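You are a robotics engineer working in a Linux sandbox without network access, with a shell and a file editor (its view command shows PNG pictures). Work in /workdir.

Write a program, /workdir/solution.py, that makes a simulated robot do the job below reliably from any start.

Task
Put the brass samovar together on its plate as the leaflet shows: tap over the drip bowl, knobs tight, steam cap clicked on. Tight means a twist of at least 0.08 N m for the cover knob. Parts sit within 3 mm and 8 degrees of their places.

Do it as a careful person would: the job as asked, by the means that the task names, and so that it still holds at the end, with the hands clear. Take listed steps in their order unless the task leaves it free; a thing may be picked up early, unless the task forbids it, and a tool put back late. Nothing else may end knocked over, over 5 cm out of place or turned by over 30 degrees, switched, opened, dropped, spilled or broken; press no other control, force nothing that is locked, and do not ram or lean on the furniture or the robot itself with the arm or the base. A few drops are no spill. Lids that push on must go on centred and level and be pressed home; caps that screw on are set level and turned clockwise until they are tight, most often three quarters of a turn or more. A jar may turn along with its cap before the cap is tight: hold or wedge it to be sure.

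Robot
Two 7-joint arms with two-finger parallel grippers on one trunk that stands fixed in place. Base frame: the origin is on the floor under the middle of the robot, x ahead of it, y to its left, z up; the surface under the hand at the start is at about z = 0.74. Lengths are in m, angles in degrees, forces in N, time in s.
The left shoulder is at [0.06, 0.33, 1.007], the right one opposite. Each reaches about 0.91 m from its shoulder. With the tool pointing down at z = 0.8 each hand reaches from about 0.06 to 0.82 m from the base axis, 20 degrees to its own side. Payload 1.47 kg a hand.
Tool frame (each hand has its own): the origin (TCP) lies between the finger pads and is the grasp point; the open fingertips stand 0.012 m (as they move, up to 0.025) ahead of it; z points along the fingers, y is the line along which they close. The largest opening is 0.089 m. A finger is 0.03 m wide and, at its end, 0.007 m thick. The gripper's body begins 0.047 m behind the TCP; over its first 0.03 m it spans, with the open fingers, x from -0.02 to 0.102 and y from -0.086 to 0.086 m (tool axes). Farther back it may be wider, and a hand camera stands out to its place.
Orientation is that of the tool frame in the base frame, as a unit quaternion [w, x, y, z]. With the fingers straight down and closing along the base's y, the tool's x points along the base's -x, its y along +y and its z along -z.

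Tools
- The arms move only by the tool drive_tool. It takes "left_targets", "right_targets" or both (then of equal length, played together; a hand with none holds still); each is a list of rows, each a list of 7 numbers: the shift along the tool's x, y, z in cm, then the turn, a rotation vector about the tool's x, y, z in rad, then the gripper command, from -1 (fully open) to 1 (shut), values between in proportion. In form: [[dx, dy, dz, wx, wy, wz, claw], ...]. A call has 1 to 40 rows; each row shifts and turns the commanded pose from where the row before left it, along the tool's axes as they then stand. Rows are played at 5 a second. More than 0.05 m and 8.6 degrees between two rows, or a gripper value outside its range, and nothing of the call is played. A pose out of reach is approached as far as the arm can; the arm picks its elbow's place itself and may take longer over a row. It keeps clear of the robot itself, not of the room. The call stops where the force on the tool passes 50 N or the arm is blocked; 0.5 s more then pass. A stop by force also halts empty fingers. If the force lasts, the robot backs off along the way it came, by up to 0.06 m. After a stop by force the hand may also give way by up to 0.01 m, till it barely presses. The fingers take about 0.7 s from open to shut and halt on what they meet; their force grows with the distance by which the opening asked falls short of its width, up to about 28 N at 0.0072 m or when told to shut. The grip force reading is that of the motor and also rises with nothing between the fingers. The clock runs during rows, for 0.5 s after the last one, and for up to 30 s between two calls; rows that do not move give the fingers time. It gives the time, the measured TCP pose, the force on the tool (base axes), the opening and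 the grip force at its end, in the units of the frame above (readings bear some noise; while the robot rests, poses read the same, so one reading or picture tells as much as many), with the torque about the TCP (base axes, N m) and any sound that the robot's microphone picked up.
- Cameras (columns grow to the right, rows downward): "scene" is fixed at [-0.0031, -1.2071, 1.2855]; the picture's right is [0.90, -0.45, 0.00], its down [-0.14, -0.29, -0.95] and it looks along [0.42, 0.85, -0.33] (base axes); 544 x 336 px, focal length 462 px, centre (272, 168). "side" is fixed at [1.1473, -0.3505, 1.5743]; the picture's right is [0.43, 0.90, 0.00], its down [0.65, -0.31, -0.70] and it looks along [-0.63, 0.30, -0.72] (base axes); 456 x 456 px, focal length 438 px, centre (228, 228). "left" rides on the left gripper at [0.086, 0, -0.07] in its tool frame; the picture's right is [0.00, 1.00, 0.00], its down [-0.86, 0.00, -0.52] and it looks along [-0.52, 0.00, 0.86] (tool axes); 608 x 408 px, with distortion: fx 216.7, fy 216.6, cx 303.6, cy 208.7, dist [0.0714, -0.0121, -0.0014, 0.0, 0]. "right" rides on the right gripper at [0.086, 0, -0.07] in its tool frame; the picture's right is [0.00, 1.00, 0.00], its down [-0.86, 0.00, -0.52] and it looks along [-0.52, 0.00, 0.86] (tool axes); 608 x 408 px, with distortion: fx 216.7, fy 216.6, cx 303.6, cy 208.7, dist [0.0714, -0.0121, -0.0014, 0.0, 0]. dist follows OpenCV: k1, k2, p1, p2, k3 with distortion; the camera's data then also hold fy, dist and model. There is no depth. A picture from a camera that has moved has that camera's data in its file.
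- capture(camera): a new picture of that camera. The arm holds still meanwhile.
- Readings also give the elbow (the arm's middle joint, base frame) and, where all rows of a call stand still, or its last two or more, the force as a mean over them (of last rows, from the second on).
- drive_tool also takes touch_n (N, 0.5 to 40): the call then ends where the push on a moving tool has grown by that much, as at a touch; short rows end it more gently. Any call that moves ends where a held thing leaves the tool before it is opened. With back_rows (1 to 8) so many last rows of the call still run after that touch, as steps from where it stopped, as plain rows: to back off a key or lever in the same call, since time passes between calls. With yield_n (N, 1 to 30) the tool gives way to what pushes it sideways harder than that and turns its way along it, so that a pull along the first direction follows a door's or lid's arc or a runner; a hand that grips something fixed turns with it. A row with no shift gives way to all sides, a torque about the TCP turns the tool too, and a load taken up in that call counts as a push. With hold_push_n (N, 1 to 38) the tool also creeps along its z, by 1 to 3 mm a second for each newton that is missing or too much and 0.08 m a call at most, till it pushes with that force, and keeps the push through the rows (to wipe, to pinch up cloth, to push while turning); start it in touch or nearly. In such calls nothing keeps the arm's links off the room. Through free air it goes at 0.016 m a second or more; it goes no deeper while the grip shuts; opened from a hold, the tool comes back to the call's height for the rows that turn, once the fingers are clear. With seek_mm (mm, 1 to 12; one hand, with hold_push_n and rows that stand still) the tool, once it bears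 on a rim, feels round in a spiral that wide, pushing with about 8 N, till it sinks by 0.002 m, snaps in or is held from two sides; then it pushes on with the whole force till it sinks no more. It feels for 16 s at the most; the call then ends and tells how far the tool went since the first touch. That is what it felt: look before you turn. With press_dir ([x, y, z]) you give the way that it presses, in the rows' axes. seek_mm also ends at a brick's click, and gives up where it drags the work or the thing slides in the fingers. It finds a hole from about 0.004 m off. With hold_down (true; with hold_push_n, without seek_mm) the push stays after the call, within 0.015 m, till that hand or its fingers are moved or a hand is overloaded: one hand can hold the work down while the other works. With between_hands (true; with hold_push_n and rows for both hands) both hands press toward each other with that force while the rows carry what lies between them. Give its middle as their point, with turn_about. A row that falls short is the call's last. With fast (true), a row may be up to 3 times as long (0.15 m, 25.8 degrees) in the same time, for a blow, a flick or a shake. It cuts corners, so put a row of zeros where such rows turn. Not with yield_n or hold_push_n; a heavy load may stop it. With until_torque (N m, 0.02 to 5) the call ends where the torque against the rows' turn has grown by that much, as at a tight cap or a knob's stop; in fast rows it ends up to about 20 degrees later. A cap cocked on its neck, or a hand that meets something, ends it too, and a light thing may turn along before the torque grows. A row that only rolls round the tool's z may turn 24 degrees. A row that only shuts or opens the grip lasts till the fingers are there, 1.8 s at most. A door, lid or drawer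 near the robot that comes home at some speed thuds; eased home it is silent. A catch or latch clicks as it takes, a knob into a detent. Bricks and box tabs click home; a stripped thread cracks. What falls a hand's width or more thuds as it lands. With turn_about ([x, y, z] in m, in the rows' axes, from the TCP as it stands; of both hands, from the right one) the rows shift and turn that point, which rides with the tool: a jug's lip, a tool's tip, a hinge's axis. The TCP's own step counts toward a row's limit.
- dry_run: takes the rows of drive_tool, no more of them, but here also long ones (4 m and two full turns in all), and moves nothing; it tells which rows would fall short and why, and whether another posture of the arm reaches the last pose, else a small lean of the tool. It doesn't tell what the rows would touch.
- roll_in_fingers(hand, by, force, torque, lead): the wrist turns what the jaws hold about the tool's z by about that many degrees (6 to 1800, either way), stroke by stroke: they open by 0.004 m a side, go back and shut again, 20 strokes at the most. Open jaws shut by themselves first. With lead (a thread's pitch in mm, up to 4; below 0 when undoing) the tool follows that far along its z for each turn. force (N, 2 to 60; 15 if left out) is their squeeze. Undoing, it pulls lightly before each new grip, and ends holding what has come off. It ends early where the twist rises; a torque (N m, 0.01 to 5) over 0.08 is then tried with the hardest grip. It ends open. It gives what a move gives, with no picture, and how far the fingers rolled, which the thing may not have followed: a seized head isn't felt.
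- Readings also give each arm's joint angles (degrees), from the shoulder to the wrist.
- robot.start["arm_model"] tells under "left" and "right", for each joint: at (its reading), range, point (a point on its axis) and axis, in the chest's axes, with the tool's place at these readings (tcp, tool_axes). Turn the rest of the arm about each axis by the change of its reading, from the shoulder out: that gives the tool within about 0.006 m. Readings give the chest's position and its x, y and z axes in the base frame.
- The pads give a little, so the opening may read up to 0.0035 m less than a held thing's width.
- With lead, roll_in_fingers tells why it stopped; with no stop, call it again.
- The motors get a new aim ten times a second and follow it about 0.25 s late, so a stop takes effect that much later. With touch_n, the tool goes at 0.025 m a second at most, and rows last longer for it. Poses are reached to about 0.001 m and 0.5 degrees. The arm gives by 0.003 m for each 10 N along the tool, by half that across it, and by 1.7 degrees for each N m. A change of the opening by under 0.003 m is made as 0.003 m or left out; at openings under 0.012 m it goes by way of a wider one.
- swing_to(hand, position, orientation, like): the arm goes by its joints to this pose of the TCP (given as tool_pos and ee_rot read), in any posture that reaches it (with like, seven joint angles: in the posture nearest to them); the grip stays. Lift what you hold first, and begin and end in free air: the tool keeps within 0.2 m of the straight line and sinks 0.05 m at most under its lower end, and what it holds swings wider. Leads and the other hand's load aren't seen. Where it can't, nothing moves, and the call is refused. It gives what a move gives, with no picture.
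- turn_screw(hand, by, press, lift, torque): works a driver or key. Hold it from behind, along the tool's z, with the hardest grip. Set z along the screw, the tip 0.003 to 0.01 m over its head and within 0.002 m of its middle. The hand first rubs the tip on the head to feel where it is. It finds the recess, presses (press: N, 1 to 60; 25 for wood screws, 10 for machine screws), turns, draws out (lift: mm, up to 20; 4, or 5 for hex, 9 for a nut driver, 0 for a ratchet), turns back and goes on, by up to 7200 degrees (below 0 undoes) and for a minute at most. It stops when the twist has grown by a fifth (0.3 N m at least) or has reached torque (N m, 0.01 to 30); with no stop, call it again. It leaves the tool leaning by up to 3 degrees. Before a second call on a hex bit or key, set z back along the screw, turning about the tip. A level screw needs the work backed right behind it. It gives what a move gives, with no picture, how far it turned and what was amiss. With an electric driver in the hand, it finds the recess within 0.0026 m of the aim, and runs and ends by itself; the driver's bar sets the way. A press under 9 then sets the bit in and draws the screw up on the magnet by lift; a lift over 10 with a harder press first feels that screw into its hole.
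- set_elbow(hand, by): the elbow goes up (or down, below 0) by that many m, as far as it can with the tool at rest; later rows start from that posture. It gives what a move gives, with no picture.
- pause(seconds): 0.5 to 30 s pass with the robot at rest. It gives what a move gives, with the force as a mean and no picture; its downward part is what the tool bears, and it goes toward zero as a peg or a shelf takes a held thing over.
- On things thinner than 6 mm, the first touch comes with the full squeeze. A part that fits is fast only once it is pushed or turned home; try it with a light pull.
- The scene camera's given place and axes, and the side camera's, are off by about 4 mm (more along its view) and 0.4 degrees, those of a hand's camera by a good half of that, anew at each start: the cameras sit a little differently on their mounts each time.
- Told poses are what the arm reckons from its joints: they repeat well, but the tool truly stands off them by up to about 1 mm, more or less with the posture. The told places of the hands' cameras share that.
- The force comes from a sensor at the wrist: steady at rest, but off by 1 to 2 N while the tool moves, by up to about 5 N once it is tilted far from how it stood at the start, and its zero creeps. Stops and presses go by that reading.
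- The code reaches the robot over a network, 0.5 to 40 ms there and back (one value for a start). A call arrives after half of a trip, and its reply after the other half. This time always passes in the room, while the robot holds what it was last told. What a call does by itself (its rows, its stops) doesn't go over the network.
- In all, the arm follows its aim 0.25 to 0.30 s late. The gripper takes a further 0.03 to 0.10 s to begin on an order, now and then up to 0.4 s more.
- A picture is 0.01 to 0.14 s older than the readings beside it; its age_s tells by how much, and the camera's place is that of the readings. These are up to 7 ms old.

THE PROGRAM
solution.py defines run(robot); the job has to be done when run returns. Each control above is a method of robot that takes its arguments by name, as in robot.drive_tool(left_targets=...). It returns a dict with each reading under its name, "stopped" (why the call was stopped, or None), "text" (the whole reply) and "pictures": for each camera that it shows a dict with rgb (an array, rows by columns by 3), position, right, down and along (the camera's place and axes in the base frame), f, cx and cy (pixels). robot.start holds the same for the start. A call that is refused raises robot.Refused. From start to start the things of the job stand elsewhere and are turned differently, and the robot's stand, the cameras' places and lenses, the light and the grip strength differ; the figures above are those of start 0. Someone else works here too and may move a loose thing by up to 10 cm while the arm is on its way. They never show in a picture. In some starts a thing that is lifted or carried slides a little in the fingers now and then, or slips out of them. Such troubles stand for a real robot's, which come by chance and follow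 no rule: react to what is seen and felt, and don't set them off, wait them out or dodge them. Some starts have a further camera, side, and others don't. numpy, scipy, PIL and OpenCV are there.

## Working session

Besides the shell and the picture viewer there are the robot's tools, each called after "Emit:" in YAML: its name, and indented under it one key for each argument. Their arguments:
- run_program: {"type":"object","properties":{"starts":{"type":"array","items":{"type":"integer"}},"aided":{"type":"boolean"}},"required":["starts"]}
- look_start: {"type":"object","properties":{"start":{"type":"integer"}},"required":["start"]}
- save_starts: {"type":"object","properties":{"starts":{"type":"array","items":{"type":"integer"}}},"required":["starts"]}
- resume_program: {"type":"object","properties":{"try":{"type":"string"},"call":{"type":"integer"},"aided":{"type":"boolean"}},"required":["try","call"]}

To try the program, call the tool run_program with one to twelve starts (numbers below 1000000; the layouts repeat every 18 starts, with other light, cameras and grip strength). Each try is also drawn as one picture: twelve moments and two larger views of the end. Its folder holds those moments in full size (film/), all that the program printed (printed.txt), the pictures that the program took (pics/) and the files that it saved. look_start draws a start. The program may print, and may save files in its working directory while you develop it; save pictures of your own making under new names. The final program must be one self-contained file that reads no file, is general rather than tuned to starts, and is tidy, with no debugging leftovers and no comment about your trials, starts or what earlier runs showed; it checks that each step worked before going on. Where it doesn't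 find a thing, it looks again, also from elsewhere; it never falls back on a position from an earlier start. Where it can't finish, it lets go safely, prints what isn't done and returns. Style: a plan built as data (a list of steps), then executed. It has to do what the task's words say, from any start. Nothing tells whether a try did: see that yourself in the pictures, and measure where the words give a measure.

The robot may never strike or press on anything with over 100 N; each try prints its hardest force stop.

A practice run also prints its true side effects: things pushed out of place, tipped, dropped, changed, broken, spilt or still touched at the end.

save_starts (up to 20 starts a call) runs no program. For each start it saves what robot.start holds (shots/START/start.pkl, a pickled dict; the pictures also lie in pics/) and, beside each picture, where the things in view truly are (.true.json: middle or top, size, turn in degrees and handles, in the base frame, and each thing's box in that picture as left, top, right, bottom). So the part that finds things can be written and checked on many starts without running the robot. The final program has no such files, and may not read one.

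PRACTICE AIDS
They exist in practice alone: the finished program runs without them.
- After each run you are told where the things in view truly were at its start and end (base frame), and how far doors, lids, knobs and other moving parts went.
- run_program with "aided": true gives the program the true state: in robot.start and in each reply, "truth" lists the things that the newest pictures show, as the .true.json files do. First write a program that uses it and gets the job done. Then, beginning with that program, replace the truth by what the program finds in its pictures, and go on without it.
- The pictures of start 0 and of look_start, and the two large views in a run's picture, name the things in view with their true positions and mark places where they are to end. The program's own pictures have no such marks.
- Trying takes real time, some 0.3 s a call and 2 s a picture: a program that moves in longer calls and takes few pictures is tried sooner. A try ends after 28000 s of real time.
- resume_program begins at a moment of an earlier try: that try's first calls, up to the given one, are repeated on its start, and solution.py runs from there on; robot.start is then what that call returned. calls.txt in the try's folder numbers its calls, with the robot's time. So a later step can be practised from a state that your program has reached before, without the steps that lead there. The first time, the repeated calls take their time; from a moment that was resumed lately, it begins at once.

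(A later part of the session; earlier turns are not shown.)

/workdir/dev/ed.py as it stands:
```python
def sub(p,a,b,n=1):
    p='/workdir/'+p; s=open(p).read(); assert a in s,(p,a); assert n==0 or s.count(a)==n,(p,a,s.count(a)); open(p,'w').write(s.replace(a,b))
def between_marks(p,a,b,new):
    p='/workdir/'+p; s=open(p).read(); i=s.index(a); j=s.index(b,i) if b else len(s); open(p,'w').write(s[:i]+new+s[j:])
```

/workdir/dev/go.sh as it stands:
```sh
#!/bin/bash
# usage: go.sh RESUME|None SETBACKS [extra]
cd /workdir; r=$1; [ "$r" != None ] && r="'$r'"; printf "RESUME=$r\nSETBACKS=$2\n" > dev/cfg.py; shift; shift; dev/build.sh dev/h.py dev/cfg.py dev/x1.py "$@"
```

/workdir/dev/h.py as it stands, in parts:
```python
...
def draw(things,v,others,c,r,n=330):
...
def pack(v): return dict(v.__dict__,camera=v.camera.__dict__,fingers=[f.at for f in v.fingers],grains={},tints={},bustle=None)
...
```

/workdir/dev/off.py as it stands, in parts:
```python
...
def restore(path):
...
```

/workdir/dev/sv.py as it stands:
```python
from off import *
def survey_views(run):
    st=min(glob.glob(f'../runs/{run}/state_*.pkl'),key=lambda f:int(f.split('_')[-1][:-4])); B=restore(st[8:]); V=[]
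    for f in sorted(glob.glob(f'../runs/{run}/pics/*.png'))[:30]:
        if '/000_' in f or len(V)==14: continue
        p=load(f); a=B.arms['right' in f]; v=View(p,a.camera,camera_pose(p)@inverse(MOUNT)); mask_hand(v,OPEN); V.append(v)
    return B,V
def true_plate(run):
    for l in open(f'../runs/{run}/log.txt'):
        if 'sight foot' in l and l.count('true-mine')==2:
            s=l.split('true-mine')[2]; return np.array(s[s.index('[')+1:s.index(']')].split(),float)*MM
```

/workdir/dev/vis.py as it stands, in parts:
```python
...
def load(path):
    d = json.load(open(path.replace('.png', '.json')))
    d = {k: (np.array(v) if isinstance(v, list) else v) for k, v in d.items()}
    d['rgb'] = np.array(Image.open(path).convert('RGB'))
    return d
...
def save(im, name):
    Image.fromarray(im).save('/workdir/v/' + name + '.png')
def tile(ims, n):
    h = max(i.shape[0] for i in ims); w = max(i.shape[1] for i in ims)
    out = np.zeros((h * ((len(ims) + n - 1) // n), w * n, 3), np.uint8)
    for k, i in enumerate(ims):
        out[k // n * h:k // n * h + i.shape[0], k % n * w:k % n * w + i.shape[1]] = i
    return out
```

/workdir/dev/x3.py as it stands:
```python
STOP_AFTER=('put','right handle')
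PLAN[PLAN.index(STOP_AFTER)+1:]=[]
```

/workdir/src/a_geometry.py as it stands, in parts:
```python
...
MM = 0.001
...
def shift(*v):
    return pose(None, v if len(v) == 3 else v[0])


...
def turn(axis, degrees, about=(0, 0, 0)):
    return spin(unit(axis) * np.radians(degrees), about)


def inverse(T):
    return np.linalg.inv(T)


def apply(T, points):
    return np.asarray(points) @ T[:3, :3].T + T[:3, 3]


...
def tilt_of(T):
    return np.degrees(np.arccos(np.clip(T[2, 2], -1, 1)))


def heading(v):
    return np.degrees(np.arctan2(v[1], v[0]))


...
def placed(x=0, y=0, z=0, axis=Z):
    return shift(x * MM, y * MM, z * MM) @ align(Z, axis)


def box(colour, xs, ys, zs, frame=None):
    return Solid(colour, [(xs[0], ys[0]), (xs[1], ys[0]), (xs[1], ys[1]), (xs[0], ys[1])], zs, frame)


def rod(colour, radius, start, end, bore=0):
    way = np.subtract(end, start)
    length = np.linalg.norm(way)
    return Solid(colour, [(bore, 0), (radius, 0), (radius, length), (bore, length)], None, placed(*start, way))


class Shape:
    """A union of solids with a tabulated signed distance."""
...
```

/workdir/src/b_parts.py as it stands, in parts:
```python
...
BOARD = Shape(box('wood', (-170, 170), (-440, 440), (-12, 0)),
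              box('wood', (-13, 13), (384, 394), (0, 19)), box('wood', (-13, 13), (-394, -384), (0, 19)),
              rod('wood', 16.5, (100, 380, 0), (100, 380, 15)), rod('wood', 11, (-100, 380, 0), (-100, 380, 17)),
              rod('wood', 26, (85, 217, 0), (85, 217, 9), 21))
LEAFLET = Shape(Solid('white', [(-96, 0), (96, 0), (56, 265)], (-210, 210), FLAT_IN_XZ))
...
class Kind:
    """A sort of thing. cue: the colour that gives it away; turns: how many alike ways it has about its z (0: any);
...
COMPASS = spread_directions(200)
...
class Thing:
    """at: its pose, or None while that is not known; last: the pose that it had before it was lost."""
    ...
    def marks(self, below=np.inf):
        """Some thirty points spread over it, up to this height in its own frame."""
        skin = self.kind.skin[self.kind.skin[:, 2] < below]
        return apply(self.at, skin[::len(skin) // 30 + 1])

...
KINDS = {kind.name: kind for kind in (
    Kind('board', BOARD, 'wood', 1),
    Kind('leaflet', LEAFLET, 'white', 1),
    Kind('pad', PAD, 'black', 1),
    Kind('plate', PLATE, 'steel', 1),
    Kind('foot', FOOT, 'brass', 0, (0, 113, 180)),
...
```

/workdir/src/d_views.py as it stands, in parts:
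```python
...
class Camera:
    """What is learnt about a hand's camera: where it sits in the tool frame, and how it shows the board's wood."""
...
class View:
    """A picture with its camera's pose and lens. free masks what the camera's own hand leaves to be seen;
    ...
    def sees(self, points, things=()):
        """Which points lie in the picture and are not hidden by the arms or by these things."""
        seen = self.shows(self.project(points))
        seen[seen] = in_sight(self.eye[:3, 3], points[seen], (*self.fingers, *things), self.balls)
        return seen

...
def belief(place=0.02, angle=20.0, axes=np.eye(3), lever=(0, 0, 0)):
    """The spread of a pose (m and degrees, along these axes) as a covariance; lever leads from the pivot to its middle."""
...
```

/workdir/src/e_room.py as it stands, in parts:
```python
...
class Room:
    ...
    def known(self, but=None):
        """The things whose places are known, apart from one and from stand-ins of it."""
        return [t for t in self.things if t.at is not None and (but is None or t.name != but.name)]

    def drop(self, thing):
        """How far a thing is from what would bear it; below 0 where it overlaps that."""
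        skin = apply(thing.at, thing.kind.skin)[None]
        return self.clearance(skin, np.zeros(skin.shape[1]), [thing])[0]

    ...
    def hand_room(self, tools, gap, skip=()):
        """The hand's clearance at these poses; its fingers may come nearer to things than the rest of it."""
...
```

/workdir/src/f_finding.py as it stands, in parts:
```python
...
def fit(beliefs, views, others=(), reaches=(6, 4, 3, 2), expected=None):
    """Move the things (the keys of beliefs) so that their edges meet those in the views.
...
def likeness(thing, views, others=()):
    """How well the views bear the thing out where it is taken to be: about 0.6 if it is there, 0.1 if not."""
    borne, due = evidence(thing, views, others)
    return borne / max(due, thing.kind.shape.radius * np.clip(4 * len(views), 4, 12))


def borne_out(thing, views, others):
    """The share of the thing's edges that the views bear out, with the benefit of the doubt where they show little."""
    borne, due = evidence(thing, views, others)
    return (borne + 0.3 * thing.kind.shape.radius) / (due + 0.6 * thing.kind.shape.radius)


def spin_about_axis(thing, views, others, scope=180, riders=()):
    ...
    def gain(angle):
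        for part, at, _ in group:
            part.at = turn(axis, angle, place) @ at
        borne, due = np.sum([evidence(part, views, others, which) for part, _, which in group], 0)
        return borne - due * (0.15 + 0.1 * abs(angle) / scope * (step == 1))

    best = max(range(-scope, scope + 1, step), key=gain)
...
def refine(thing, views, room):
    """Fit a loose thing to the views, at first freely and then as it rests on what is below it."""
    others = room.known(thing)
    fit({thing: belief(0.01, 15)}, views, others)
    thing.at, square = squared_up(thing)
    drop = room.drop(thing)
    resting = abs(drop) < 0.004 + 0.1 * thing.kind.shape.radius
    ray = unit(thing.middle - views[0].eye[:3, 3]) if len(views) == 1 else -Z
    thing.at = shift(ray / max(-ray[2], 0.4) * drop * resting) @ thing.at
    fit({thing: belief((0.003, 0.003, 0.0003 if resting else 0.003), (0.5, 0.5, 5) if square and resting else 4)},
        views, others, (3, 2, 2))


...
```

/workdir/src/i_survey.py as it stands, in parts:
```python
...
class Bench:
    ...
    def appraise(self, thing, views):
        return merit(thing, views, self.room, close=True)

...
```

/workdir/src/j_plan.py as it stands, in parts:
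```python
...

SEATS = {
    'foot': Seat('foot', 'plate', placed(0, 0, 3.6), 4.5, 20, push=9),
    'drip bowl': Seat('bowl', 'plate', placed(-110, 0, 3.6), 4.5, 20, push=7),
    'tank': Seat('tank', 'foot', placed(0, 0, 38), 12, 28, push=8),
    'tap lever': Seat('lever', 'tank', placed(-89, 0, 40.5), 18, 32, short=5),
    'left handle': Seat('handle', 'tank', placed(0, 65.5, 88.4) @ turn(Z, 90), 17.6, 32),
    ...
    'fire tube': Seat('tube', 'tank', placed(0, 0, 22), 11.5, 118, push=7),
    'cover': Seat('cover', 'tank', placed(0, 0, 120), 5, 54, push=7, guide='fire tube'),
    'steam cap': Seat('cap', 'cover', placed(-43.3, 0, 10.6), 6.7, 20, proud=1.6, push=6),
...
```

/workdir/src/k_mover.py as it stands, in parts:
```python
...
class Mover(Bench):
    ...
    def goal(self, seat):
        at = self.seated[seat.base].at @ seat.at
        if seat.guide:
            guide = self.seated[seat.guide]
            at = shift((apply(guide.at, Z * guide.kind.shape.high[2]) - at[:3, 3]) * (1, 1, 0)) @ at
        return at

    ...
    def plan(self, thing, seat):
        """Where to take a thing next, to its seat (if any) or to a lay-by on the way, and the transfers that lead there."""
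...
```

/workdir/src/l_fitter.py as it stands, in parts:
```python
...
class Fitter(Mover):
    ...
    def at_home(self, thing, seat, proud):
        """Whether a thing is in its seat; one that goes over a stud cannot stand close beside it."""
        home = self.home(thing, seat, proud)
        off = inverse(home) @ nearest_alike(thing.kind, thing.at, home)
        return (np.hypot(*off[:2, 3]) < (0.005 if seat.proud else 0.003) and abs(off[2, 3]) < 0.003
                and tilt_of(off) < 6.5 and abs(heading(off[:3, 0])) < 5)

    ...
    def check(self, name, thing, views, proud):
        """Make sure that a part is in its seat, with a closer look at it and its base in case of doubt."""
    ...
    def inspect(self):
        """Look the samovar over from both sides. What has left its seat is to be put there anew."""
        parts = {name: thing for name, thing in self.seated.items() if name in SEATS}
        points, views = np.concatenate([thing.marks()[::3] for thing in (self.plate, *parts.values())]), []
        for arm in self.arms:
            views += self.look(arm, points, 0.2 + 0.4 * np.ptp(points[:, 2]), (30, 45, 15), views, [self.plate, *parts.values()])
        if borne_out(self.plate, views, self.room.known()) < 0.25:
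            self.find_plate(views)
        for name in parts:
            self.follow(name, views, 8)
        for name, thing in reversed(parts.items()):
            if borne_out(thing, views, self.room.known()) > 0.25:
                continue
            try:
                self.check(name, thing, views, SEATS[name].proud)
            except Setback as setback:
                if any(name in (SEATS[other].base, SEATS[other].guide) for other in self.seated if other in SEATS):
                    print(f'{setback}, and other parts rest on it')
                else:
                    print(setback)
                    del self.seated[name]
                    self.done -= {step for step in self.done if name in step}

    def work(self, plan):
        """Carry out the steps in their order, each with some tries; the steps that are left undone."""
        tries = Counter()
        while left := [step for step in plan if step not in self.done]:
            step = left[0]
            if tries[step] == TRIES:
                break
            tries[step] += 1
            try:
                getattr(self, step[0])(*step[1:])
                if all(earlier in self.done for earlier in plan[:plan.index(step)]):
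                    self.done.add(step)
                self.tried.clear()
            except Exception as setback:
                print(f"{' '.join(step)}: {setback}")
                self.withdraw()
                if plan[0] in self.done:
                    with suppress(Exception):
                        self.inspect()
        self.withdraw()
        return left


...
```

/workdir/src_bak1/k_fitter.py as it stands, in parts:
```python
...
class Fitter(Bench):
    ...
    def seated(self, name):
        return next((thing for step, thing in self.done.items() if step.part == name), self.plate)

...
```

```bash
cd /workdir/dev; cat > tmp.py <<'E'
from sv import *
ims=[]
for f in ['034_start25/dbg/292_examine_cap.pkl','034_start34/dbg/'+[os.path.basename(g) for g in sorted(glob.glob('../runs/034_start34/dbg/*examine_knob.pkl'))][0]]:
    B,T,V=restore(f)
    for v in V[:2]: ims.append(draw([T[0],B.board],v,B.room.known(),apply(B.board.at,(0,-.38,.008)),.06,500))
save(tile(ims,2),'a')
E
python3 tmp.py
```

```text
(no output)
```

View /workdir/v/a.png

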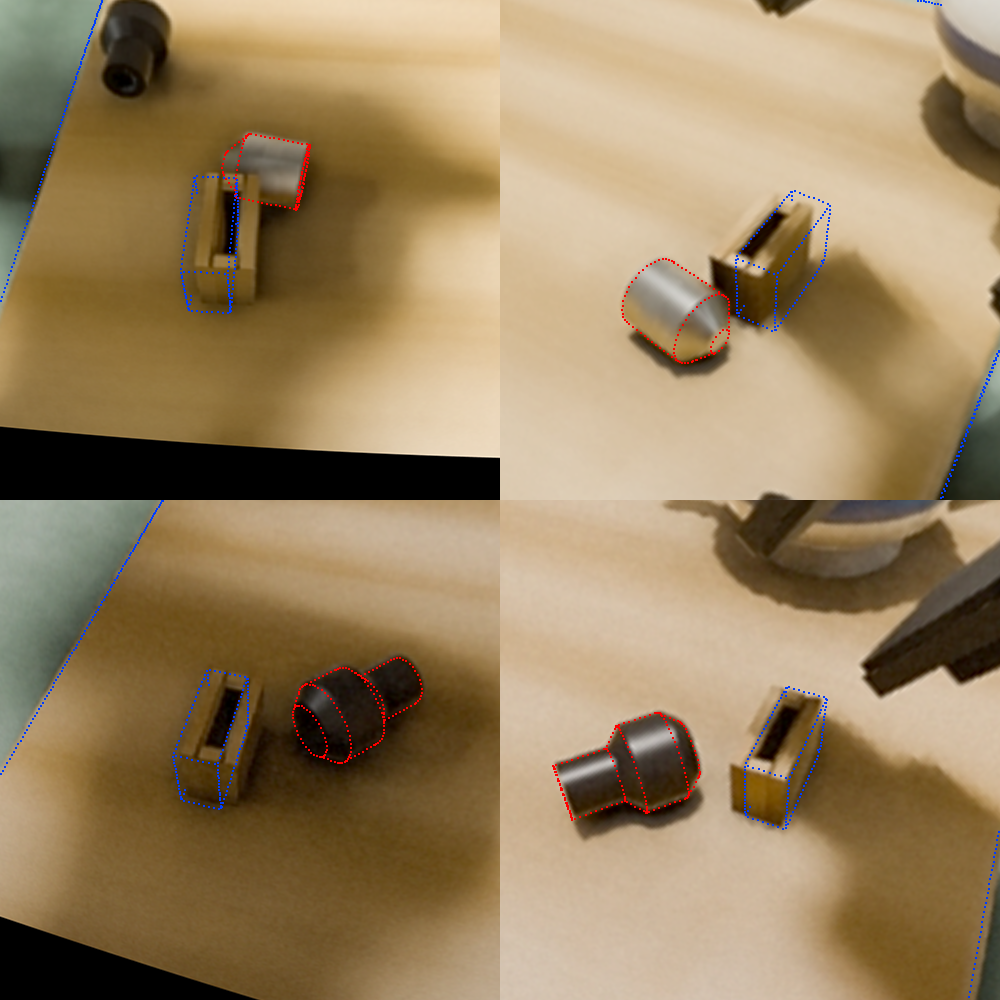

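```bash
cd /workdir/dev; cat > bd.py <<'E'
from sv import *
import sys
FIX={'R':(0,-.385,.01),'L':(0,.385,.01),'tube':(.1,.38,.01),'lever':(-.1,.38,.01),'tank':(.085,.217,.005)}
out={k:[] for k in FIX}
for run in sorted(glob.glob('../runs/034_*')):
    run=run[8:]; Bs=restore(run+'/'+os.path.basename(sorted(glob.glob(f'../runs/{run}/state_*.pkl'),key=lambda f:int(f.split('_')[-1][:-4]))[4]))
    off=inverse(Bs.plate.at@shift(-.05,0,0))@Bs.board.at; print(run,(off[:3,3]*1000).round(1),round(heading(off[:3,0]),2))
    for f in sorted(glob.glob(f'../runs/{run}/dbg/*examine*.pkl')):
        B,T,V=restore(f[8:])
        for k,p in FIX.items():
            P=apply(B.board.at,p)
            for v in V:
                d=np.linalg.norm(P-v.eye[:3,3])
                if d<.2 and v.sees(P+.02*COMPASS[::10]*(1,1,.3)+Z*.005,[t for t in B.loose if t.at is not None]).all(): out[k].append((d,run,pack(v),B.board.at,Bs.plate.at))
pickle.dump({k:sorted(o,key=lambda e:e[0])[:14] for k,o in out.items()},open('bd.pkl','wb')); print({k:len(o) for k,o in out.items()})
E
python3 bd.py; cat > tmp.py <<'E'
from sv import *
D=pickle.load(open('bd.pkl','rb'))
FIX={'R':(0,-.385,.01),'L':(0,.385,.01),'tube':(.1,.38,.01),'lever':(-.1,.38,.01),'tank':(.085,.217,.005)}
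def mk(d):
    v=View.__new__(View); v.__dict__.update(d); del v.__dict__['bustle']; v.camera=Camera(**d['camera']); v.fingers=[]; return v
ims=[]
for k in FIX:
    row=[]
    for d,run,v,board,plate in D[k][:5]:
        t=Thing('board',KINDS['board'],plate@shift(-.05,0,0)); row.append(draw([t],mk(v),[],apply(t.at,FIX[k]),.036 if k=='tank' else .026,250))
    ims+=(row+[np.zeros((250,250,3),np.uint8)]*5)[:5]
save(tile(ims,5),'a')
E
python3 tmp.py
```

```text
034_start21 [ 0.7 -0.4  0.4] -0.04
034_start23 [ 1.5 -2.4  0.1] 0.34
034_start24 [-2.1 -3.6  0.2] -0.45
034_start25 [ 0.8  0.  -0. ] 0.21
034_start26 [2.5 1.2 0. ] -0.05
034_start27 [ 1.7 -0.6  0.4] 0.16
034_start30 [-0.6  0.6 -0.1] 0.51
034_start33 [ 3.6 -0.2  0.1] 0.43
034_start34 [-0.7  0.7 -0.1] -0.24
034_start53 [-0.7 -1.1  0.5] 0.22
{'R': 43, 'L': 31, 'tube': 10, 'lever': 23, 'tank': 1}
```

View /workdir/v/a.png

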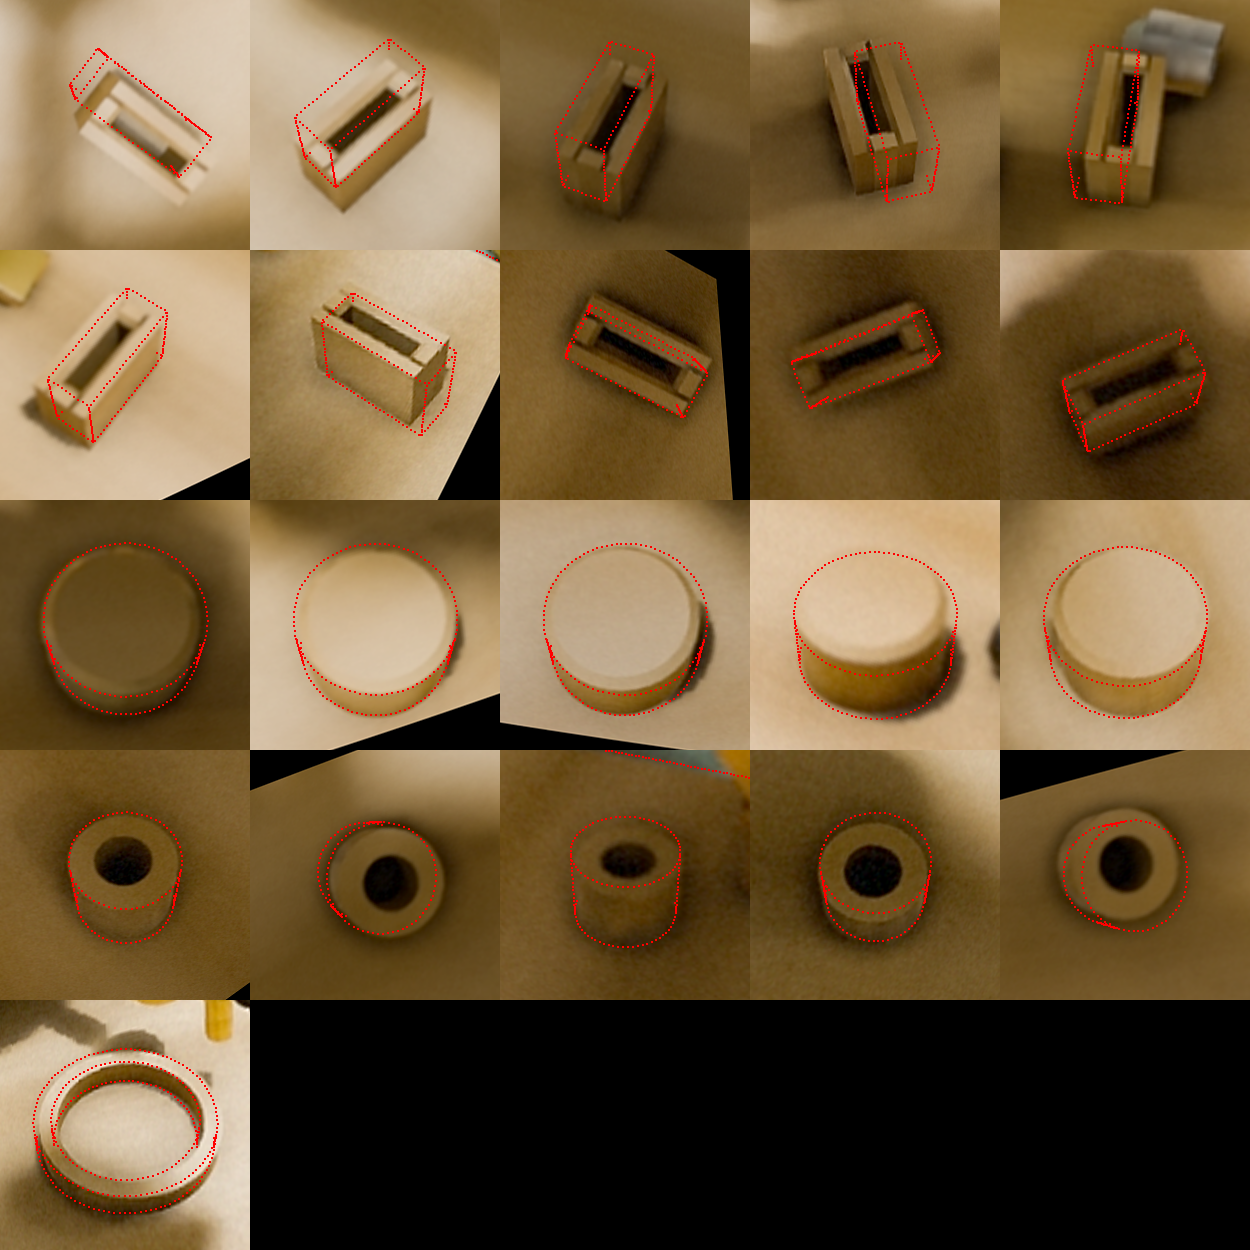

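```bash
cd /workdir/dev; cat > tmp.py <<'E'
from sv import *
def block(w=5.7,l=13.2,h=19.5): return Kind('b',Shape(box('wood',(-l,l),(-w,w),(0,h))),'wood',2)
peg={'R':(block(),(0,-385)),'L':(block(),(0,388)),'tube':(Kind('t',Shape(rod('wood',16,(0,0,0),(0,0,15))),'wood',0),(100,380)),'lever':(Kind('l',Shape(rod('wood',11,(0,0,0),(0,0,17),5.4)),'wood',0),(-100,380))}
for run in sorted(glob.glob('../runs/034_*')):
    run=run[8:]; B,V=survey_views(run); b0=B.board.at; res=[]
    Vs=[v for v in V[2:]]
    fit({B.board:belief((.003,.003,.0002),(.02,.02,.5))},Vs,B.room.known(),(4,3,2,2)); b1=B.board.at
    close=[]
    for f in sorted(glob.glob(f'../runs/{run}/dbg/*examine*.pkl')):
        B2,T,W=restore(f[8:]); close+=[(v,[t for t in B2.loose if t.at is not None]) for v in W]
    for k,(kind,p) in peg.items():
        t=Thing(k,kind,b1@shift(p[0]*MM,p[1]*MM,0))
        W=sorted([v for v,o in close if np.linalg.norm(v.eye[:3,3]-t.middle)<.25 and v.sees(t.marks()+Z*.004,o).mean()>.9],key=lambda v:np.linalg.norm(v.eye[:3,3]-t.middle))[:6]
        if len(W)<2: res.append(f'{k} -'); continue
        fit({t:belief((.003,.003,.0003),(.1,.1,.5))},W,(),(6,4,3,2)); res.append(f'{k} {((inverse(b0)@t.at)[:2,3]*1000).round(1)}>{((inverse(b1)@t.at)[:2,3]*1000).round(1)} {likeness(t,W):.2f}')
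    print(run[4:],*res)
E
python3 tmp.py
```

```text
start21 R [  -1.1 -385.5]>[  -0.5 -383.5] 0.33 L [ -0.8 386. ]>[ -1.2 388. ] 0.16 tube - lever [-100.8  380.3]>[-101.2  382.1] 0.32
start23 R [  -1.3 -383.1]>[  -1.3 -384.4] 0.42 L [  0.8 390.1]>[ -0.9 388.8] 0.29 tube [ 99.3 381.8]>[ 97.7 380.8] 0.29 lever -
start24 R [   1.2 -383.2]>[   0.6 -383.8] 0.48 L [  2.  390.2]>[  0.6 389.6] 0.23 tube [100.6 383.6]>[ 99.2 383.1] 0.37 lever [-99.2 383.4]>[-100.6  382.7] 0.41
start25 R [  -1.  -383.7]>[  -0.6 -384.3] 0.47 L [ -1.  390.2]>[ -2.2 389.7] 0.44 tube - lever [-100.4  380.4]>[-101.6  379.6] 0.45
start26 R [  -3.1 -387.6]>[  -1.8 -387.8] 0.55 L [ -1.9 388.8]>[ -2.1 388.7] 0.32 tube [ 98.1 377.8]>[ 97.9 377.9] 0.48 lever [-101.3  378.4]>[-101.4  378.1] 0.35
start27 R [  -1.6 -384.5]>[  -0.  -383.3] 0.48 L [ -0.  390.3]>[ -1.3 391.4] 0.45 tube - lever [-99.4 380.6]>[-100.7  381.4] 0.30
start30 R [-3.000e-01 -3.852e+02]>[  -1.1 -385.7] 0.46 L [  0.9 390.2]>[ -1.8 389.6] 0.45 tube - lever [-97.4 378.9]>[-100.1  378. ] 0.34
start33 R [  -3.9 -385.3]>[  -2.  -385.1] 0.44 L [ -2.2 388.9]>[ -2.1 389.2] 0.28 tube [ 98.7 379.5]>[ 98.8 380. ] 0.36 lever [-103.1  380.1]>[-103.   380.2] 0.38
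start34 R [  -1.  -387.5]>[-1.000e-01 -3.844e+02] 0.43 L [ -1.2 386.8]>[-2.000e-01  3.899e+02] 0.33 tube [ 98.5 378.6]>[ 99.5 381.7] 0.50 lever [-100.4  378.6]>[-99.4 381.8] 0.36
start53 R [   2.3 -384. ]>[ 1.000e-01 -3.838e+02] 0.37 L [  1.3 390. ]>[ -1.  390.2] 0.35 tube - lever [-99.1 381.9]>[-101.4  382.1] 0.40
```

```bash
cd /workdir/dev; python3 - <<'E'
from ed import *
sub('src/b_parts.py','''              box('wood', (-13, 13), (384, 394), (0, 19)), box('wood', (-13, 13), (-394, -384), (0, 19)),
              rod('wood', 16.5, (100, 380, 0), (100, 380, 15)), rod('wood', 11, (-100, 380, 0), (-100, 380, 17)),
''','''              box('wood', (-15, 13), (383, 396), (0, 20)), box('wood', (-15, 13), (-391.5, -378.5), (0, 20)),
              rod('wood', 17, (99, 380.5, 0), (99, 380.5, 15)), rod('wood', 12, (-101, 380.5, 0), (-101, 380.5, 17)),
''')
sub('src/f_finding.py','''        return borne - due * (0.15 + 0.1 * abs(angle) / scope * (step == 1))
''','''        return borne - 0.15 * due - (0.1 * due + 0.005) * abs(angle) / scope * (step == 1)
''')
sub('src/f_finding.py','''    thing.at = shift(ray / max(-ray[2], 0.4) * drop * resting) @ thing.at
''','''    settled = Thing(thing.name, thing.kind, shift(ray / max(-ray[2], 0.4) * drop) @ thing.at)
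    if resting and abs(room.drop(settled)) < 0.8 * abs(drop):
        thing.at = settled.at
''')
p='src/l_fitter.py'
sub(p,'''"""Whether a thing is in its seat; one that goes over a stud cannot stand close beside it."""''','''"""Whether a thing is in its seat. At the right height it cannot stand close beside a deep one."""''')
sub(p,"(0.005 if seat.proud else 0.003)","(0.005 if seat.depth > 6 else 0.003)")
between_marks(p,"        for name, thing in reversed(parts.items()):","    def work(",'''        bearing = {base for name in parts for base in (SEATS[name].base, SEATS[name].guide)}
        for name, thing in parts.items():
            if name not in bearing and borne_out(thing, views, self.room.known()) < 0.25:
                try:
                    self.check(name, thing, views, SEATS[name].proud)
                except Setback as setback:
                    print(setback)
                    del self.seated[name]
                    self.done -= {step for step in self.done if name in step}

''')
sub(p,'''"""Look the samovar over from both sides. What has left its seat is to be put there anew."""''','''"""Look the samovar over from both sides. An outer part that has left its seat is to be put there anew."""''')
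sub('src/j_plan.py',"placed(0, 0, 120), 5, 54","placed(0, 0, 120) @ turn(Z, SPRING), 5, 54")
sub('src/j_plan.py',"SEATS = {","# The cover goes on a little anticlockwise (degrees), since tightening the knobs takes it along.\nSPRING = 1.5\n\nSEATS = {")
E
sed -i 's/SPRING/LEAD/g' ../src/j_plan.py; grep -n LEAD ../src/*.py
cat > tmp.py <<'E'
from off import *
for f,name in (('034_start25/dbg/292_examine_cap.pkl','steam cap'),('034_start34/dbg/'+[os.path.basename(g) for g in sorted(glob.glob('../runs/034_start34/dbg/*examine_knob.pkl'))][0],'left knob')):
    B,T,V=restore(f); t=T[0]; m=t.middle; refine(t,V,B.room); print(((t.middle-m)*1000).round(1),round(B.room.drop(t)*1000,1),B.appraise(t,V))
    stop,ways=B.plan(t,SEATS[name]); w=ways[0]; print(stop is SEATS[name],round(tilt_of(B.goal(stop))),len(ways),w.hold.centre,w.hold.across,round(w.cost,1),B.room.hand_room((w.at@w.grip)[None],w.hold.gap,[t]))
E
python3 tmp.py
```

```text
../src/j_plan.py:20:LEAD = 1.5
../src/j_plan.py:30:    'cover': Seat('cover', 'tank', placed(0, 0, 120) @ turn(Z, LEAD), 5, 54, push=7, guide='fire tube'),
[-0.  0.  0.] 0.0 0.6197564507425987
False 90 12 (0, 0, 10.5) (0, 0, 1) 7.4 [0.00424278]
[-0.  0.  0.] 0.1 0.6975782541610072
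True 0 6 (0, 0, 21) (0, 1, 0) 14.1 [0.0020681]
```

```bash
cd /workdir; sed -i "s/^STOP_AFTER=.*/STOP_AFTER=('click','steam cap')/" dev/x3.py; dev/go.sh 034_start25/state_286.pkl 3 dev/x3.py; cat src/a_geometry.py src/c_hand.py
```

```text
from collections import Counter
from contextlib import suppress
from dataclasses import dataclass
from functools import cache, cached_property
from itertools import product

import cv2
import numpy as np
from scipy import ndimage
from scipy.linalg import block_diag
from scipy.sparse.csgraph import dijkstra
from scipy.spatial import cKDTree
from scipy.spatial.distance import cdist
from scipy.spatial.transform import Rotation

# ---------------------------------------------------------------- poses (4 x 4, metres)

MM = 0.001
X, Y, Z = np.eye(3)


def unit(v):
    v = np.asarray(v, float)
    return v / np.maximum(np.linalg.norm(v, axis=-1, keepdims=True), 1e-12)


def pose(rotation=None, place=(0, 0, 0)):
    T = np.eye(4)
    if rotation is not None:
        T[:3, :3] = rotation
    T[:3, 3] = place
    return T


def shift(*v):
    return pose(None, v if len(v) == 3 else v[0])


def spin(vector, about=(0, 0, 0)):
    R = cv2.Rodrigues(np.asarray(vector, float))[0]
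    return pose(R, np.asarray(about) - R @ about)


def turn(axis, degrees, about=(0, 0, 0)):
    return spin(unit(axis) * np.radians(degrees), about)


def inverse(T):
    return np.linalg.inv(T)


def apply(T, points):
    return np.asarray(points) @ T[:3, :3].T + T[:3, 3]


def apply_each(poses, points):
    return points @ poses[:, :3, :3].transpose(0, 2, 1) + poses[:, None, :3, 3]


def frame(y, z, place):
    """The pose with this z axis and, as nearly as can be, this y axis."""
    x = unit(np.cross(y, z))
    return pose(np.array([x, np.cross(unit(z), x), unit(z)]).T, place)


def rotation_vector(T):
    return Rotation.from_matrix(T[..., :3, :3]).as_rotvec()


def angle_between(A, B):
    cosine = (np.sum(A[..., :3, :3] * B[..., :3, :3], axis=(-1, -2)) - 1) / 2
    return np.degrees(np.arccos(np.clip(cosine, -1, 1)))


def distance(A, B):
    return np.linalg.norm(A[..., :3, 3] - B[..., :3, 3], axis=-1)


def tilt_of(T):
    return np.degrees(np.arccos(np.clip(T[2, 2], -1, 1)))


def heading(v):
    return np.degrees(np.arctan2(v[1], v[0]))


def wrap(degrees, period=360):
    return (degrees + period / 2) % period - period / 2


def align(a, b, about=(0, 0, 0)):
    """The shortest turn that takes direction a to direction b."""
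    a, b = unit(a), unit(b)
    axis = np.cross(a, b)
    if np.linalg.norm(axis) < 1e-9:
        axis = np.cross(a, X if abs(a[0]) < 0.9 else Y)
    return spin(unit(axis) * np.arccos(np.clip(a @ b, -1, 1)), about)


def between(A, B, count):
    """count poses on the straight way from A to B, B included."""
    part = np.arange(1, count + 1)[:, None] / count
    out = np.tile(np.eye(4), (count, 1, 1))
    out[:, :3, :3] = A[:3, :3] @ Rotation.from_rotvec(part * rotation_vector(inverse(A) @ B)).as_matrix()
    out[:, :3, 3] = A[:3, 3] + part * (B[:3, 3] - A[:3, 3])
    return out


# ---------------------------------------------------------------- solids (given in millimetres)

class Solid:
    """An outline that is turned about z (no span) or drawn out along z (span), placed in a part."""

    def __init__(self, colour, outline, span=None, frame=None):
        self.colour = colour
        self.outline = np.array(outline, float) * MM
        self.span = None if span is None else np.array(span, float) * MM
        self.frame = np.eye(4) if frame is None else frame
        self.sides = np.roll(self.outline, -1, 0) - self.outline
        self.lengths = np.linalg.norm(self.sides, axis=1)
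        area = np.sum(self.outline[:, 0] * self.sides[:, 1] - self.outline[:, 1] * self.sides[:, 0])
        self.normals = np.sign(area) * unit(self.sides[:, ::-1] * [1, -1])
        self.sharp = np.sum(self.normals * np.roll(self.normals, 1, 0), 1) < np.cos(np.radians(33))

    def points(self, side, along, third):
        """Points at a share along a side; third is the angle round z or the share of the span."""
        a, b = (self.outline[side] + self.sides[side] * along[:, None]).T
        if self.span is None:
            return apply(self.frame, np.stack([a * np.cos(third), a * np.sin(third), b], 1))
        return apply(self.frame, np.stack([a, b, self.span[0] + third * np.diff(self.span)], 1))

    @staticmethod
    def divide(lengths, spacing):
        """For stretches of these lengths: which stretch each sample lies on, and where on it."""
        counts = np.floor(lengths / spacing + 0.6).astype(int)
        which = np.repeat(np.arange(len(counts)), counts)
        return which, (np.arange(len(which)) - (np.cumsum(counts) - counts)[which] + 0.5) / counts[which]

    def edge_samples(self, eye, spacing):
        """Creases and outlines as seen from eye: rows of side, along, third and the way they run."""
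        eye = apply(inverse(self.frame), eye)
        a, b = self.outline.T
        found = []
        if self.span is None:
            radial, axial = self.normals.T
            with np.errstate(all='ignore'):
                cosine = (radial * a + axial * (b - eye[2])) / (radial * np.hypot(eye[0], eye[1]))
            side, share = self.divide(2 * np.pi * a, spacing)
            toward = eye[0] * np.cos(share * 2 * np.pi) + eye[1] * np.sin(share * 2 * np.pi) - a[side]
            facing = [radial[s] * toward + axial[s] * (eye[2] - b[side]) > 0 for s in (side, side - 1)]
            keep = self.sharp[side] | (facing[0] != facing[1])
            found.append((side[keep], 0 * share[keep], share[keep] * 2 * np.pi, 1))
            side, share = self.divide(self.lengths * (abs(cosine) < 1) * (a + np.roll(a, -1) > 0), spacing)
            for sign in (-1, 1):
                found.append((side, share, np.arctan2(eye[1], eye[0]) + sign * np.arccos(cosine[side]), 0))
        else:
            side, share = self.divide(self.lengths, spacing)
            found += [(side, share, 0 * share + end, 0) for end in (0, 1)]
            side, share = self.divide(abs(np.diff(self.span)) * self.sharp, spacing)
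            found.append((side, 0 * share, share, 1))
        return [np.concatenate([np.broadcast_to(f[k], f[0].shape) for f in found]) for k in range(4)]

    def edges(self, eye, spacing):
        side, along, third, way = self.edge_samples(eye, spacing)
        points = self.points(side, along, third)
        return points, unit(self.points(side, along + 1e-3 * (1 - way), third + 1e-3 * way) - points)

    def surface(self, spacing):
        side, along = self.divide(np.maximum(self.lengths, spacing), spacing)
        side, along = np.r_[side, np.arange(len(self.sides))], np.r_[along, 0 * self.lengths]
        if self.span is None:
            radius = self.outline[side, 0] + self.sides[side, 0] * along
            which, share = self.divide(np.maximum(2 * np.pi * radius, spacing * (radius > 0)), spacing)
            return self.points(side[which], along[which], share * 2 * np.pi)
        shares = np.linspace(0, 1, int(abs(np.diff(self.span)[0]) / spacing) + 2)
        return np.concatenate([self.points(side, along, 0 * along + share) for share in shares])

    @cached_property
    def corners(self):
        """Points whose convex hull is that of the solid."""
        thirds = np.arange(24) * np.pi / 12 if self.span is None else (0.0, 1.0)
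        side, third = np.array(list(product(range(len(self.sides)), thirds))).T
        return self.points(side.astype(int), 0 * side, third)

    def outline_distance(self, a, b):
        nearest, inside = np.full(a.shape, np.inf), np.zeros(a.shape, bool)
        for (a0, b0), (da, db) in zip(self.outline, self.sides):
            if db:
                inside ^= ((b0 > b) != (b0 + db > b)) & (a < a0 + (b - b0) * da / db)
            if self.span is not None or a0 or da:
                t = np.clip(((a - a0) * da + (b - b0) * db) / (da * da + db * db + 1e-18), 0, 1)
                nearest = np.minimum(nearest, np.hypot(a - a0 - t * da, b - b0 - t * db))
        return np.where(inside, -nearest, nearest)

    def distance(self, points):
        p = apply(inverse(self.frame), points)
        if self.span is None:
            return self.outline_distance(np.hypot(p[..., 0], p[..., 1]), p[..., 2])
        flat = self.outline_distance(p[..., 0], p[..., 1])
        ends = abs(p[..., 2] - self.span.mean()) - abs(np.diff(self.span)[0]) / 2
        return np.minimum(np.maximum(flat, ends), 0) + np.hypot(np.maximum(flat, 0), np.maximum(ends, 0))


def placed(x=0, y=0, z=0, axis=Z):
    return shift(x * MM, y * MM, z * MM) @ align(Z, axis)


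def box(colour, xs, ys, zs, frame=None):
    return Solid(colour, [(xs[0], ys[0]), (xs[1], ys[0]), (xs[1], ys[1]), (xs[0], ys[1])], zs, frame)


def rod(colour, radius, start, end, bore=0):
    way = np.subtract(end, start)
    length = np.linalg.norm(way)
    return Solid(colour, [(bore, 0), (radius, 0), (radius, length), (bore, length)], None, placed(*start, way))


class Shape:
    """A union of solids with a tabulated signed distance."""

    MARGIN = 0.008

    def __init__(self, *solids):
        self.solids = solids
        corners = np.concatenate([s.corners for s in solids])
        self.low, self.high = corners.min(0), corners.max(0)
        self.middle = (self.low + self.high) / 2
        self.radius = np.linalg.norm(corners - self.middle, axis=1).max()
        self.cell = max(0.0005, np.prod(self.high - self.low + 2 * self.MARGIN) ** (1 / 3) / 105)
        self.origin = self.low - self.MARGIN

    @cached_property
    def table(self):
        axes = [np.arange(a, b + self.MARGIN + self.cell, self.cell) for a, b in zip(self.origin, self.high)]
        table = np.full([len(a) for a in axes], np.inf, np.float32)
        for solid in self.solids:
            corners = solid.corners
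            reach = 3 * self.MARGIN
            first = np.maximum((corners.min(0) - reach - self.origin) // self.cell, 0).astype(int)
            last = ((corners.max(0) + reach - self.origin) // self.cell + 2).astype(int)
            for i in range(first[0], min(last[0], len(table)), 16):
                cut = (slice(i, min(i + 16, last[0])), slice(first[1], last[1]), slice(first[2], last[2]))
                grid = np.stack(np.meshgrid(*[a[c] for a, c in zip(axes, cut)], indexing='ij'), -1)
                table[cut] = np.minimum(table[cut], solid.distance(grid))
        far = (ndimage.distance_transform_edt(table > self.cell) * self.cell).astype(np.float32)
        return np.where(table < 3 * self.MARGIN, table, far)

    def distance(self, points, smooth=True):
        """Signed distance of points (part frame) from the surface."""
        index = (np.asarray(points) - self.origin) / self.cell
        inside = np.clip(index, 0, np.array(self.table.shape) - 1)
        outside = np.sqrt(np.sum((index - inside) ** 2, -1)) * self.cell
        if smooth:
            value = ndimage.map_coordinates(self.table, np.moveaxis(inside, -1, 0), order=1)
        else:
            value = self.table[tuple(np.moveaxis((inside + 0.5).astype(int), -1, 0))]
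        return np.where(outside > 0, np.sqrt(value ** 2 + outside * (outside + 2 * self.MARGIN)), value)

    def skin(self, spacing):
        """Points spread over the surface, and the solid that each belongs to."""
        sets = [s.surface(spacing) for s in self.solids]
        points = np.concatenate(sets)
        owner = np.repeat(np.arange(len(sets)), [len(s) for s in sets])
        keep = self.distance(points) > -0.0006
        return points[keep], owner[keep]

    def hides(self, points, eye):
        """Which of the points (part frame) the shape hides from eye."""
        rays = unit(eye - points)
        offset = points - self.middle
        along = -np.sum(offset * rays, 1)
        half = np.sqrt(np.maximum(along ** 2 - np.sum(offset ** 2, 1) + self.radius ** 2, 0))
        run = np.maximum(along - half, 1.5 * self.cell)
        end = np.minimum(along + half, np.linalg.norm(eye - points, axis=1))
        hidden = np.zeros(len(points), bool)
        live = np.flatnonzero(run < end)
        stride = np.arange(6) * 1.5 * self.cell
        while len(live):
            ahead = self.distance(points[live, None] + rays[live, None] * (run[live, None] + stride)[..., None])
            hidden[live] = ahead.min(1) < -0.25 * self.cell
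            run[live] += stride[-1] + np.maximum(ahead[:, -1], stride[1])
            live = live[~hidden[live] & (run[live] < end[live])]
        return hidden

    def boldness(self, points, ways, eye):
        """How clearly these edges should show from eye: fully on the silhouette, less so within it."""
        rays = unit(points - eye)
        aside = unit(np.cross(rays, ways)) * 2.5 * self.cell
        behind = points + rays * 2 * self.radius
        inner = self.hides(np.r_[behind + aside, behind - aside], eye).reshape(2, -1).all(0)
        return np.where(inner, 0.2 if self.radius < 0.02 else 0.5, 1.0)

    def edges(self, eye, spacing, which=slice(None)):
        """The edges of these solids that are seen from eye (part frame): points and directions."""
        found = [s.edges(eye, spacing) for s in self.solids[which]]
        points, ways = (np.concatenate([f[k] for f in found]) for k in (0, 1))
        keep = ~self.hides(points, eye) & (self.distance(points) > -0.4 * self.cell)
        return points[keep], ways[keep]
# ---------------------------------------------------------------- the hand and the arm

OPEN = 0.0889


def fingertip(gap):
    """How far the fingertips stand ahead of the TCP at this opening."""
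    return np.sqrt(0.055 ** 2 - (0.035465 - (OPEN - gap) / 2) ** 2) - 0.030


def balls(rows):
    """Rows of x, y, z and radius, from millimetres."""
    return np.array(rows, float) * MM


# One finger: y counts from its pad, z from its tip.
FINGER = balls([(x, y, z, 1.5) for y, z in ((1.5, -1.5), (5.8, -1.5), (5.8, -6.5)) for x in np.linspace(-13.5, 13.5, 7)]
               + [(x, y, z, 1.5) for y, zs in ((1.5, range(-7, -44, -6)), (11.5, range(-12, -44, -7)))
                  for z in zs for x in np.linspace(-13.5, 13.5, 5)])
HAND_BODY = balls([(x, y, -59, 13) for x in (-15, 15) for y in range(-40, 41, 16)]
                  + [(0, y, z, r) for y in (-22, 22) for z, r in ((-78, 33), (-100, 36), (-125, 36))]
                  + [(0, 0, -150, 45), (0, 0, -175, 54), (-43, 0, -91, 25), (-43, 0, -109, 25), (96, 0, -84, 27),
                     (72, 0, -100, 14), (55, 0, -110, 14)])
HAND_BULK = balls([(0, -45, -10, 30), (0, 45, -10, 30), (0, 0, -80, 55), (96, 0, -84, 27), (-43, 0, -100, 25)])


@cache
def hand_balls(gap):
    """Balls that stand for the hand at this opening (tool frame); the fingers' come first."""
    neck = np.array([0, gap / 2 + 0.012, fingertip(gap) - 0.053, 0.012])
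    corner = np.array([0, 0.042 + 0.405 * gap, -0.04 - 0.35 * gap, 0.012])
    links = np.r_[np.linspace(neck, corner, 4), [(corner + (0, 0.045, -0.088, 0.012)) / 2]]
    finger = FINGER + (0, gap / 2, fingertip(gap), 0)
    return np.r_[finger, finger * (1, -1, 1, 1), links, links * (1, -1, 1, 1), HAND_BODY]


class Chain:
    """The kinematics of one arm in the base frame; joint angles in degrees, in batches."""

    EASY = np.array([0, 10, 0, 80, 0, 55, 0.0])
    SCOPE = np.array([110, 90, 55, 110, 150, 110, 400.0])
    MARGIN = 8

    def __init__(self, model, chest):
        self.zero = np.array(model['at'])
        self.low, self.high = np.array(model['range']).T
        self.high[3] = min(self.high[3], 157)
        self.points = apply(chest, model['point'])
        self.axes = unit(np.array(model['axis']) @ chest[:3, :3].T)
        self.tool = chest @ pose(Rotation.from_matrix(np.transpose(model['tool_axes'])).as_matrix(), model['tcp'])
        self.skew = np.cross(np.eye(3), self.axes[:, None])
        spread = np.array([110, 70, 45, 68, 165, 100, 0])
        self.seeds = self.EASY + np.random.default_rng(0).uniform(-1, 1, (12000, 7)) * spread
        self.seed_tools = np.concatenate([self.forward(part)[0] for part in np.split(self.seeds, 12)])
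        self.seed_tree = cKDTree(self.features(self.seed_tools))

    @staticmethod
    def features(tools):
        return np.c_[tools[:, :3, 3] - 0.2 * tools[:, :3, 2], 0.2 * tools[:, :3, 2]]

    def forward(self, joints):
        """Tool poses, and the points and axes of all joints."""
        angles = np.radians(joints - self.zero)[..., None, None]
        links = np.zeros((len(joints), 7, 4, 4))
        links[..., :3, :3] = np.eye(3) + np.sin(angles) * self.skew + (1 - np.cos(angles)) * (self.skew @ self.skew)
        links[..., :3, 3] = self.points - np.einsum('njab,jb->nja', links[..., :3, :3], self.points)
        links[..., 3, 3] = 1
        for j in range(1, 7):
            links[:, j] = links[:, j - 1] @ links[:, j]
        points = np.einsum('njab,jb->nja', links[..., :3, :3], self.points) + links[..., :3, 3]
        return links[:, 6] @ self.tool, points, np.einsum('njab,jb->nja', links[..., :3, :3], self.axes)

    def step(self, joints, targets, damping=1e-4, wish=0):
        """The joint motion toward the targets that is nearest to wish; how far off they are; the arm's agility."""
        tools, points, axes = self.forward(joints)
        relative = targets[:, :3, :3] @ tools[:, :3, :3].transpose(0, 2, 1)
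        axis = relative[:, (2, 0, 1), (1, 2, 0)] - relative[:, (1, 2, 0), (2, 0, 1)]
        angle = np.radians(angle_between(targets, tools))[:, None]
        error = np.c_[targets[:, :3, 3] - tools[:, :3, 3], 0.2 * unit(axis) * angle]
        slopes = np.concatenate([np.cross(axes, tools[:, None, :3, 3] - points), 0.2 * axes], 2)
        normal = np.linalg.inv(slopes.transpose(0, 2, 1) @ slopes + damping * np.eye(6))
        wish = np.radians(wish + 0 * joints)
        motion = wish + (slopes @ normal @ (error - np.einsum('nj,njk->nk', wish, slopes))[..., None])[..., 0]
        return np.degrees(motion), np.linalg.norm(error, axis=1), np.trace(normal, axis1=1, axis2=2) ** -0.5

    def crowding(self, joints):
        """How far each joint has gone into the last 30 degrees of its range, with the sign of that end."""
        return np.maximum(joints - self.high + 30, 0) + np.minimum(joints - self.low - 30, 0)

    def strain(self, joints):
        stretch = np.maximum(65 - joints[..., 3], 0) / 20
        return np.sum(((joints - self.EASY) / self.SCOPE) ** 2 + (self.crowding(joints) / 25) ** 2, -1) + stretch ** 2

    def follow(self, joints, targets, rounds=4, least_agility=0.025):
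        """Move to nearby targets as the robot itself does; tells too where that goes well."""
        for _ in range(rounds):
            motion, miss, agility = self.step(joints, targets)
            joints = joints + motion * np.minimum(1, 15 / np.maximum(abs(motion).max(1, keepdims=True), 1e-9))
        inside = np.all((joints > self.low + self.MARGIN) & (joints < self.high - self.MARGIN), 1)
        return joints, inside & (miss < 0.001) & (agility > least_agility)

    def solve(self, targets, tries=3):
        """Easy postures for the targets: the joints, and the number of the target that each reaches."""
        nearest = self.seed_tree.query(self.features(targets), tries)[1].ravel()
        which = np.repeat(np.arange(len(targets)), tries)
        targets, joints = targets[which], self.seeds[nearest]
        roll = inverse(self.seed_tools[nearest]) @ targets
        sense = np.sign(self.axes[6] @ self.tool[:3, 2])
        joints[:, 6] += sense * np.degrees(np.arctan2(roll[:, 1, 0] - roll[:, 0, 1], roll[:, 0, 0] + roll[:, 1, 1]))
        for _ in range(10):
            joints = wrap(joints)
            wish = -1200 * (joints - self.EASY) / self.SCOPE ** 2 - 0.5 * self.crowding(joints)
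            motion = self.step(joints, targets, 1e-3, wish)[0]
            joints = joints + motion * np.minimum(1, 30 / np.maximum(abs(motion).max(1, keepdims=True), 1e-9))
        joints, good = self.follow(wrap(joints), targets, 3)
        return joints[good], which[good]

    LIMB_RADII = np.array([85] * 5 + [85, 75, 65, 60, 58, 58, 60, 55]) * MM

    def limbs(self, joints):
        """Tool poses and the middles of balls along the upper arm (five), forearm and wrist."""
        tools, points, axes = self.forward(joints)
        shoulder, elbow, wrist = points[:, 1], points[:, 3], points[:, 5]
        bend = wrist + axes[:, 4] * np.sum((elbow - wrist) * axes[:, 4], 1, keepdims=True) * 0.8
        corner = tools[:, :3, 3] - 0.245 * tools[:, :3, 2]
        middles = np.r_[np.linspace(shoulder, elbow, 5), [(elbow + bend) / 2], np.linspace(bend, wrist, 5),
                        [corner, corner + 0.04 * tools[:, :3, 2]]]
        return tools, middles.transpose(1, 0, 2)
```

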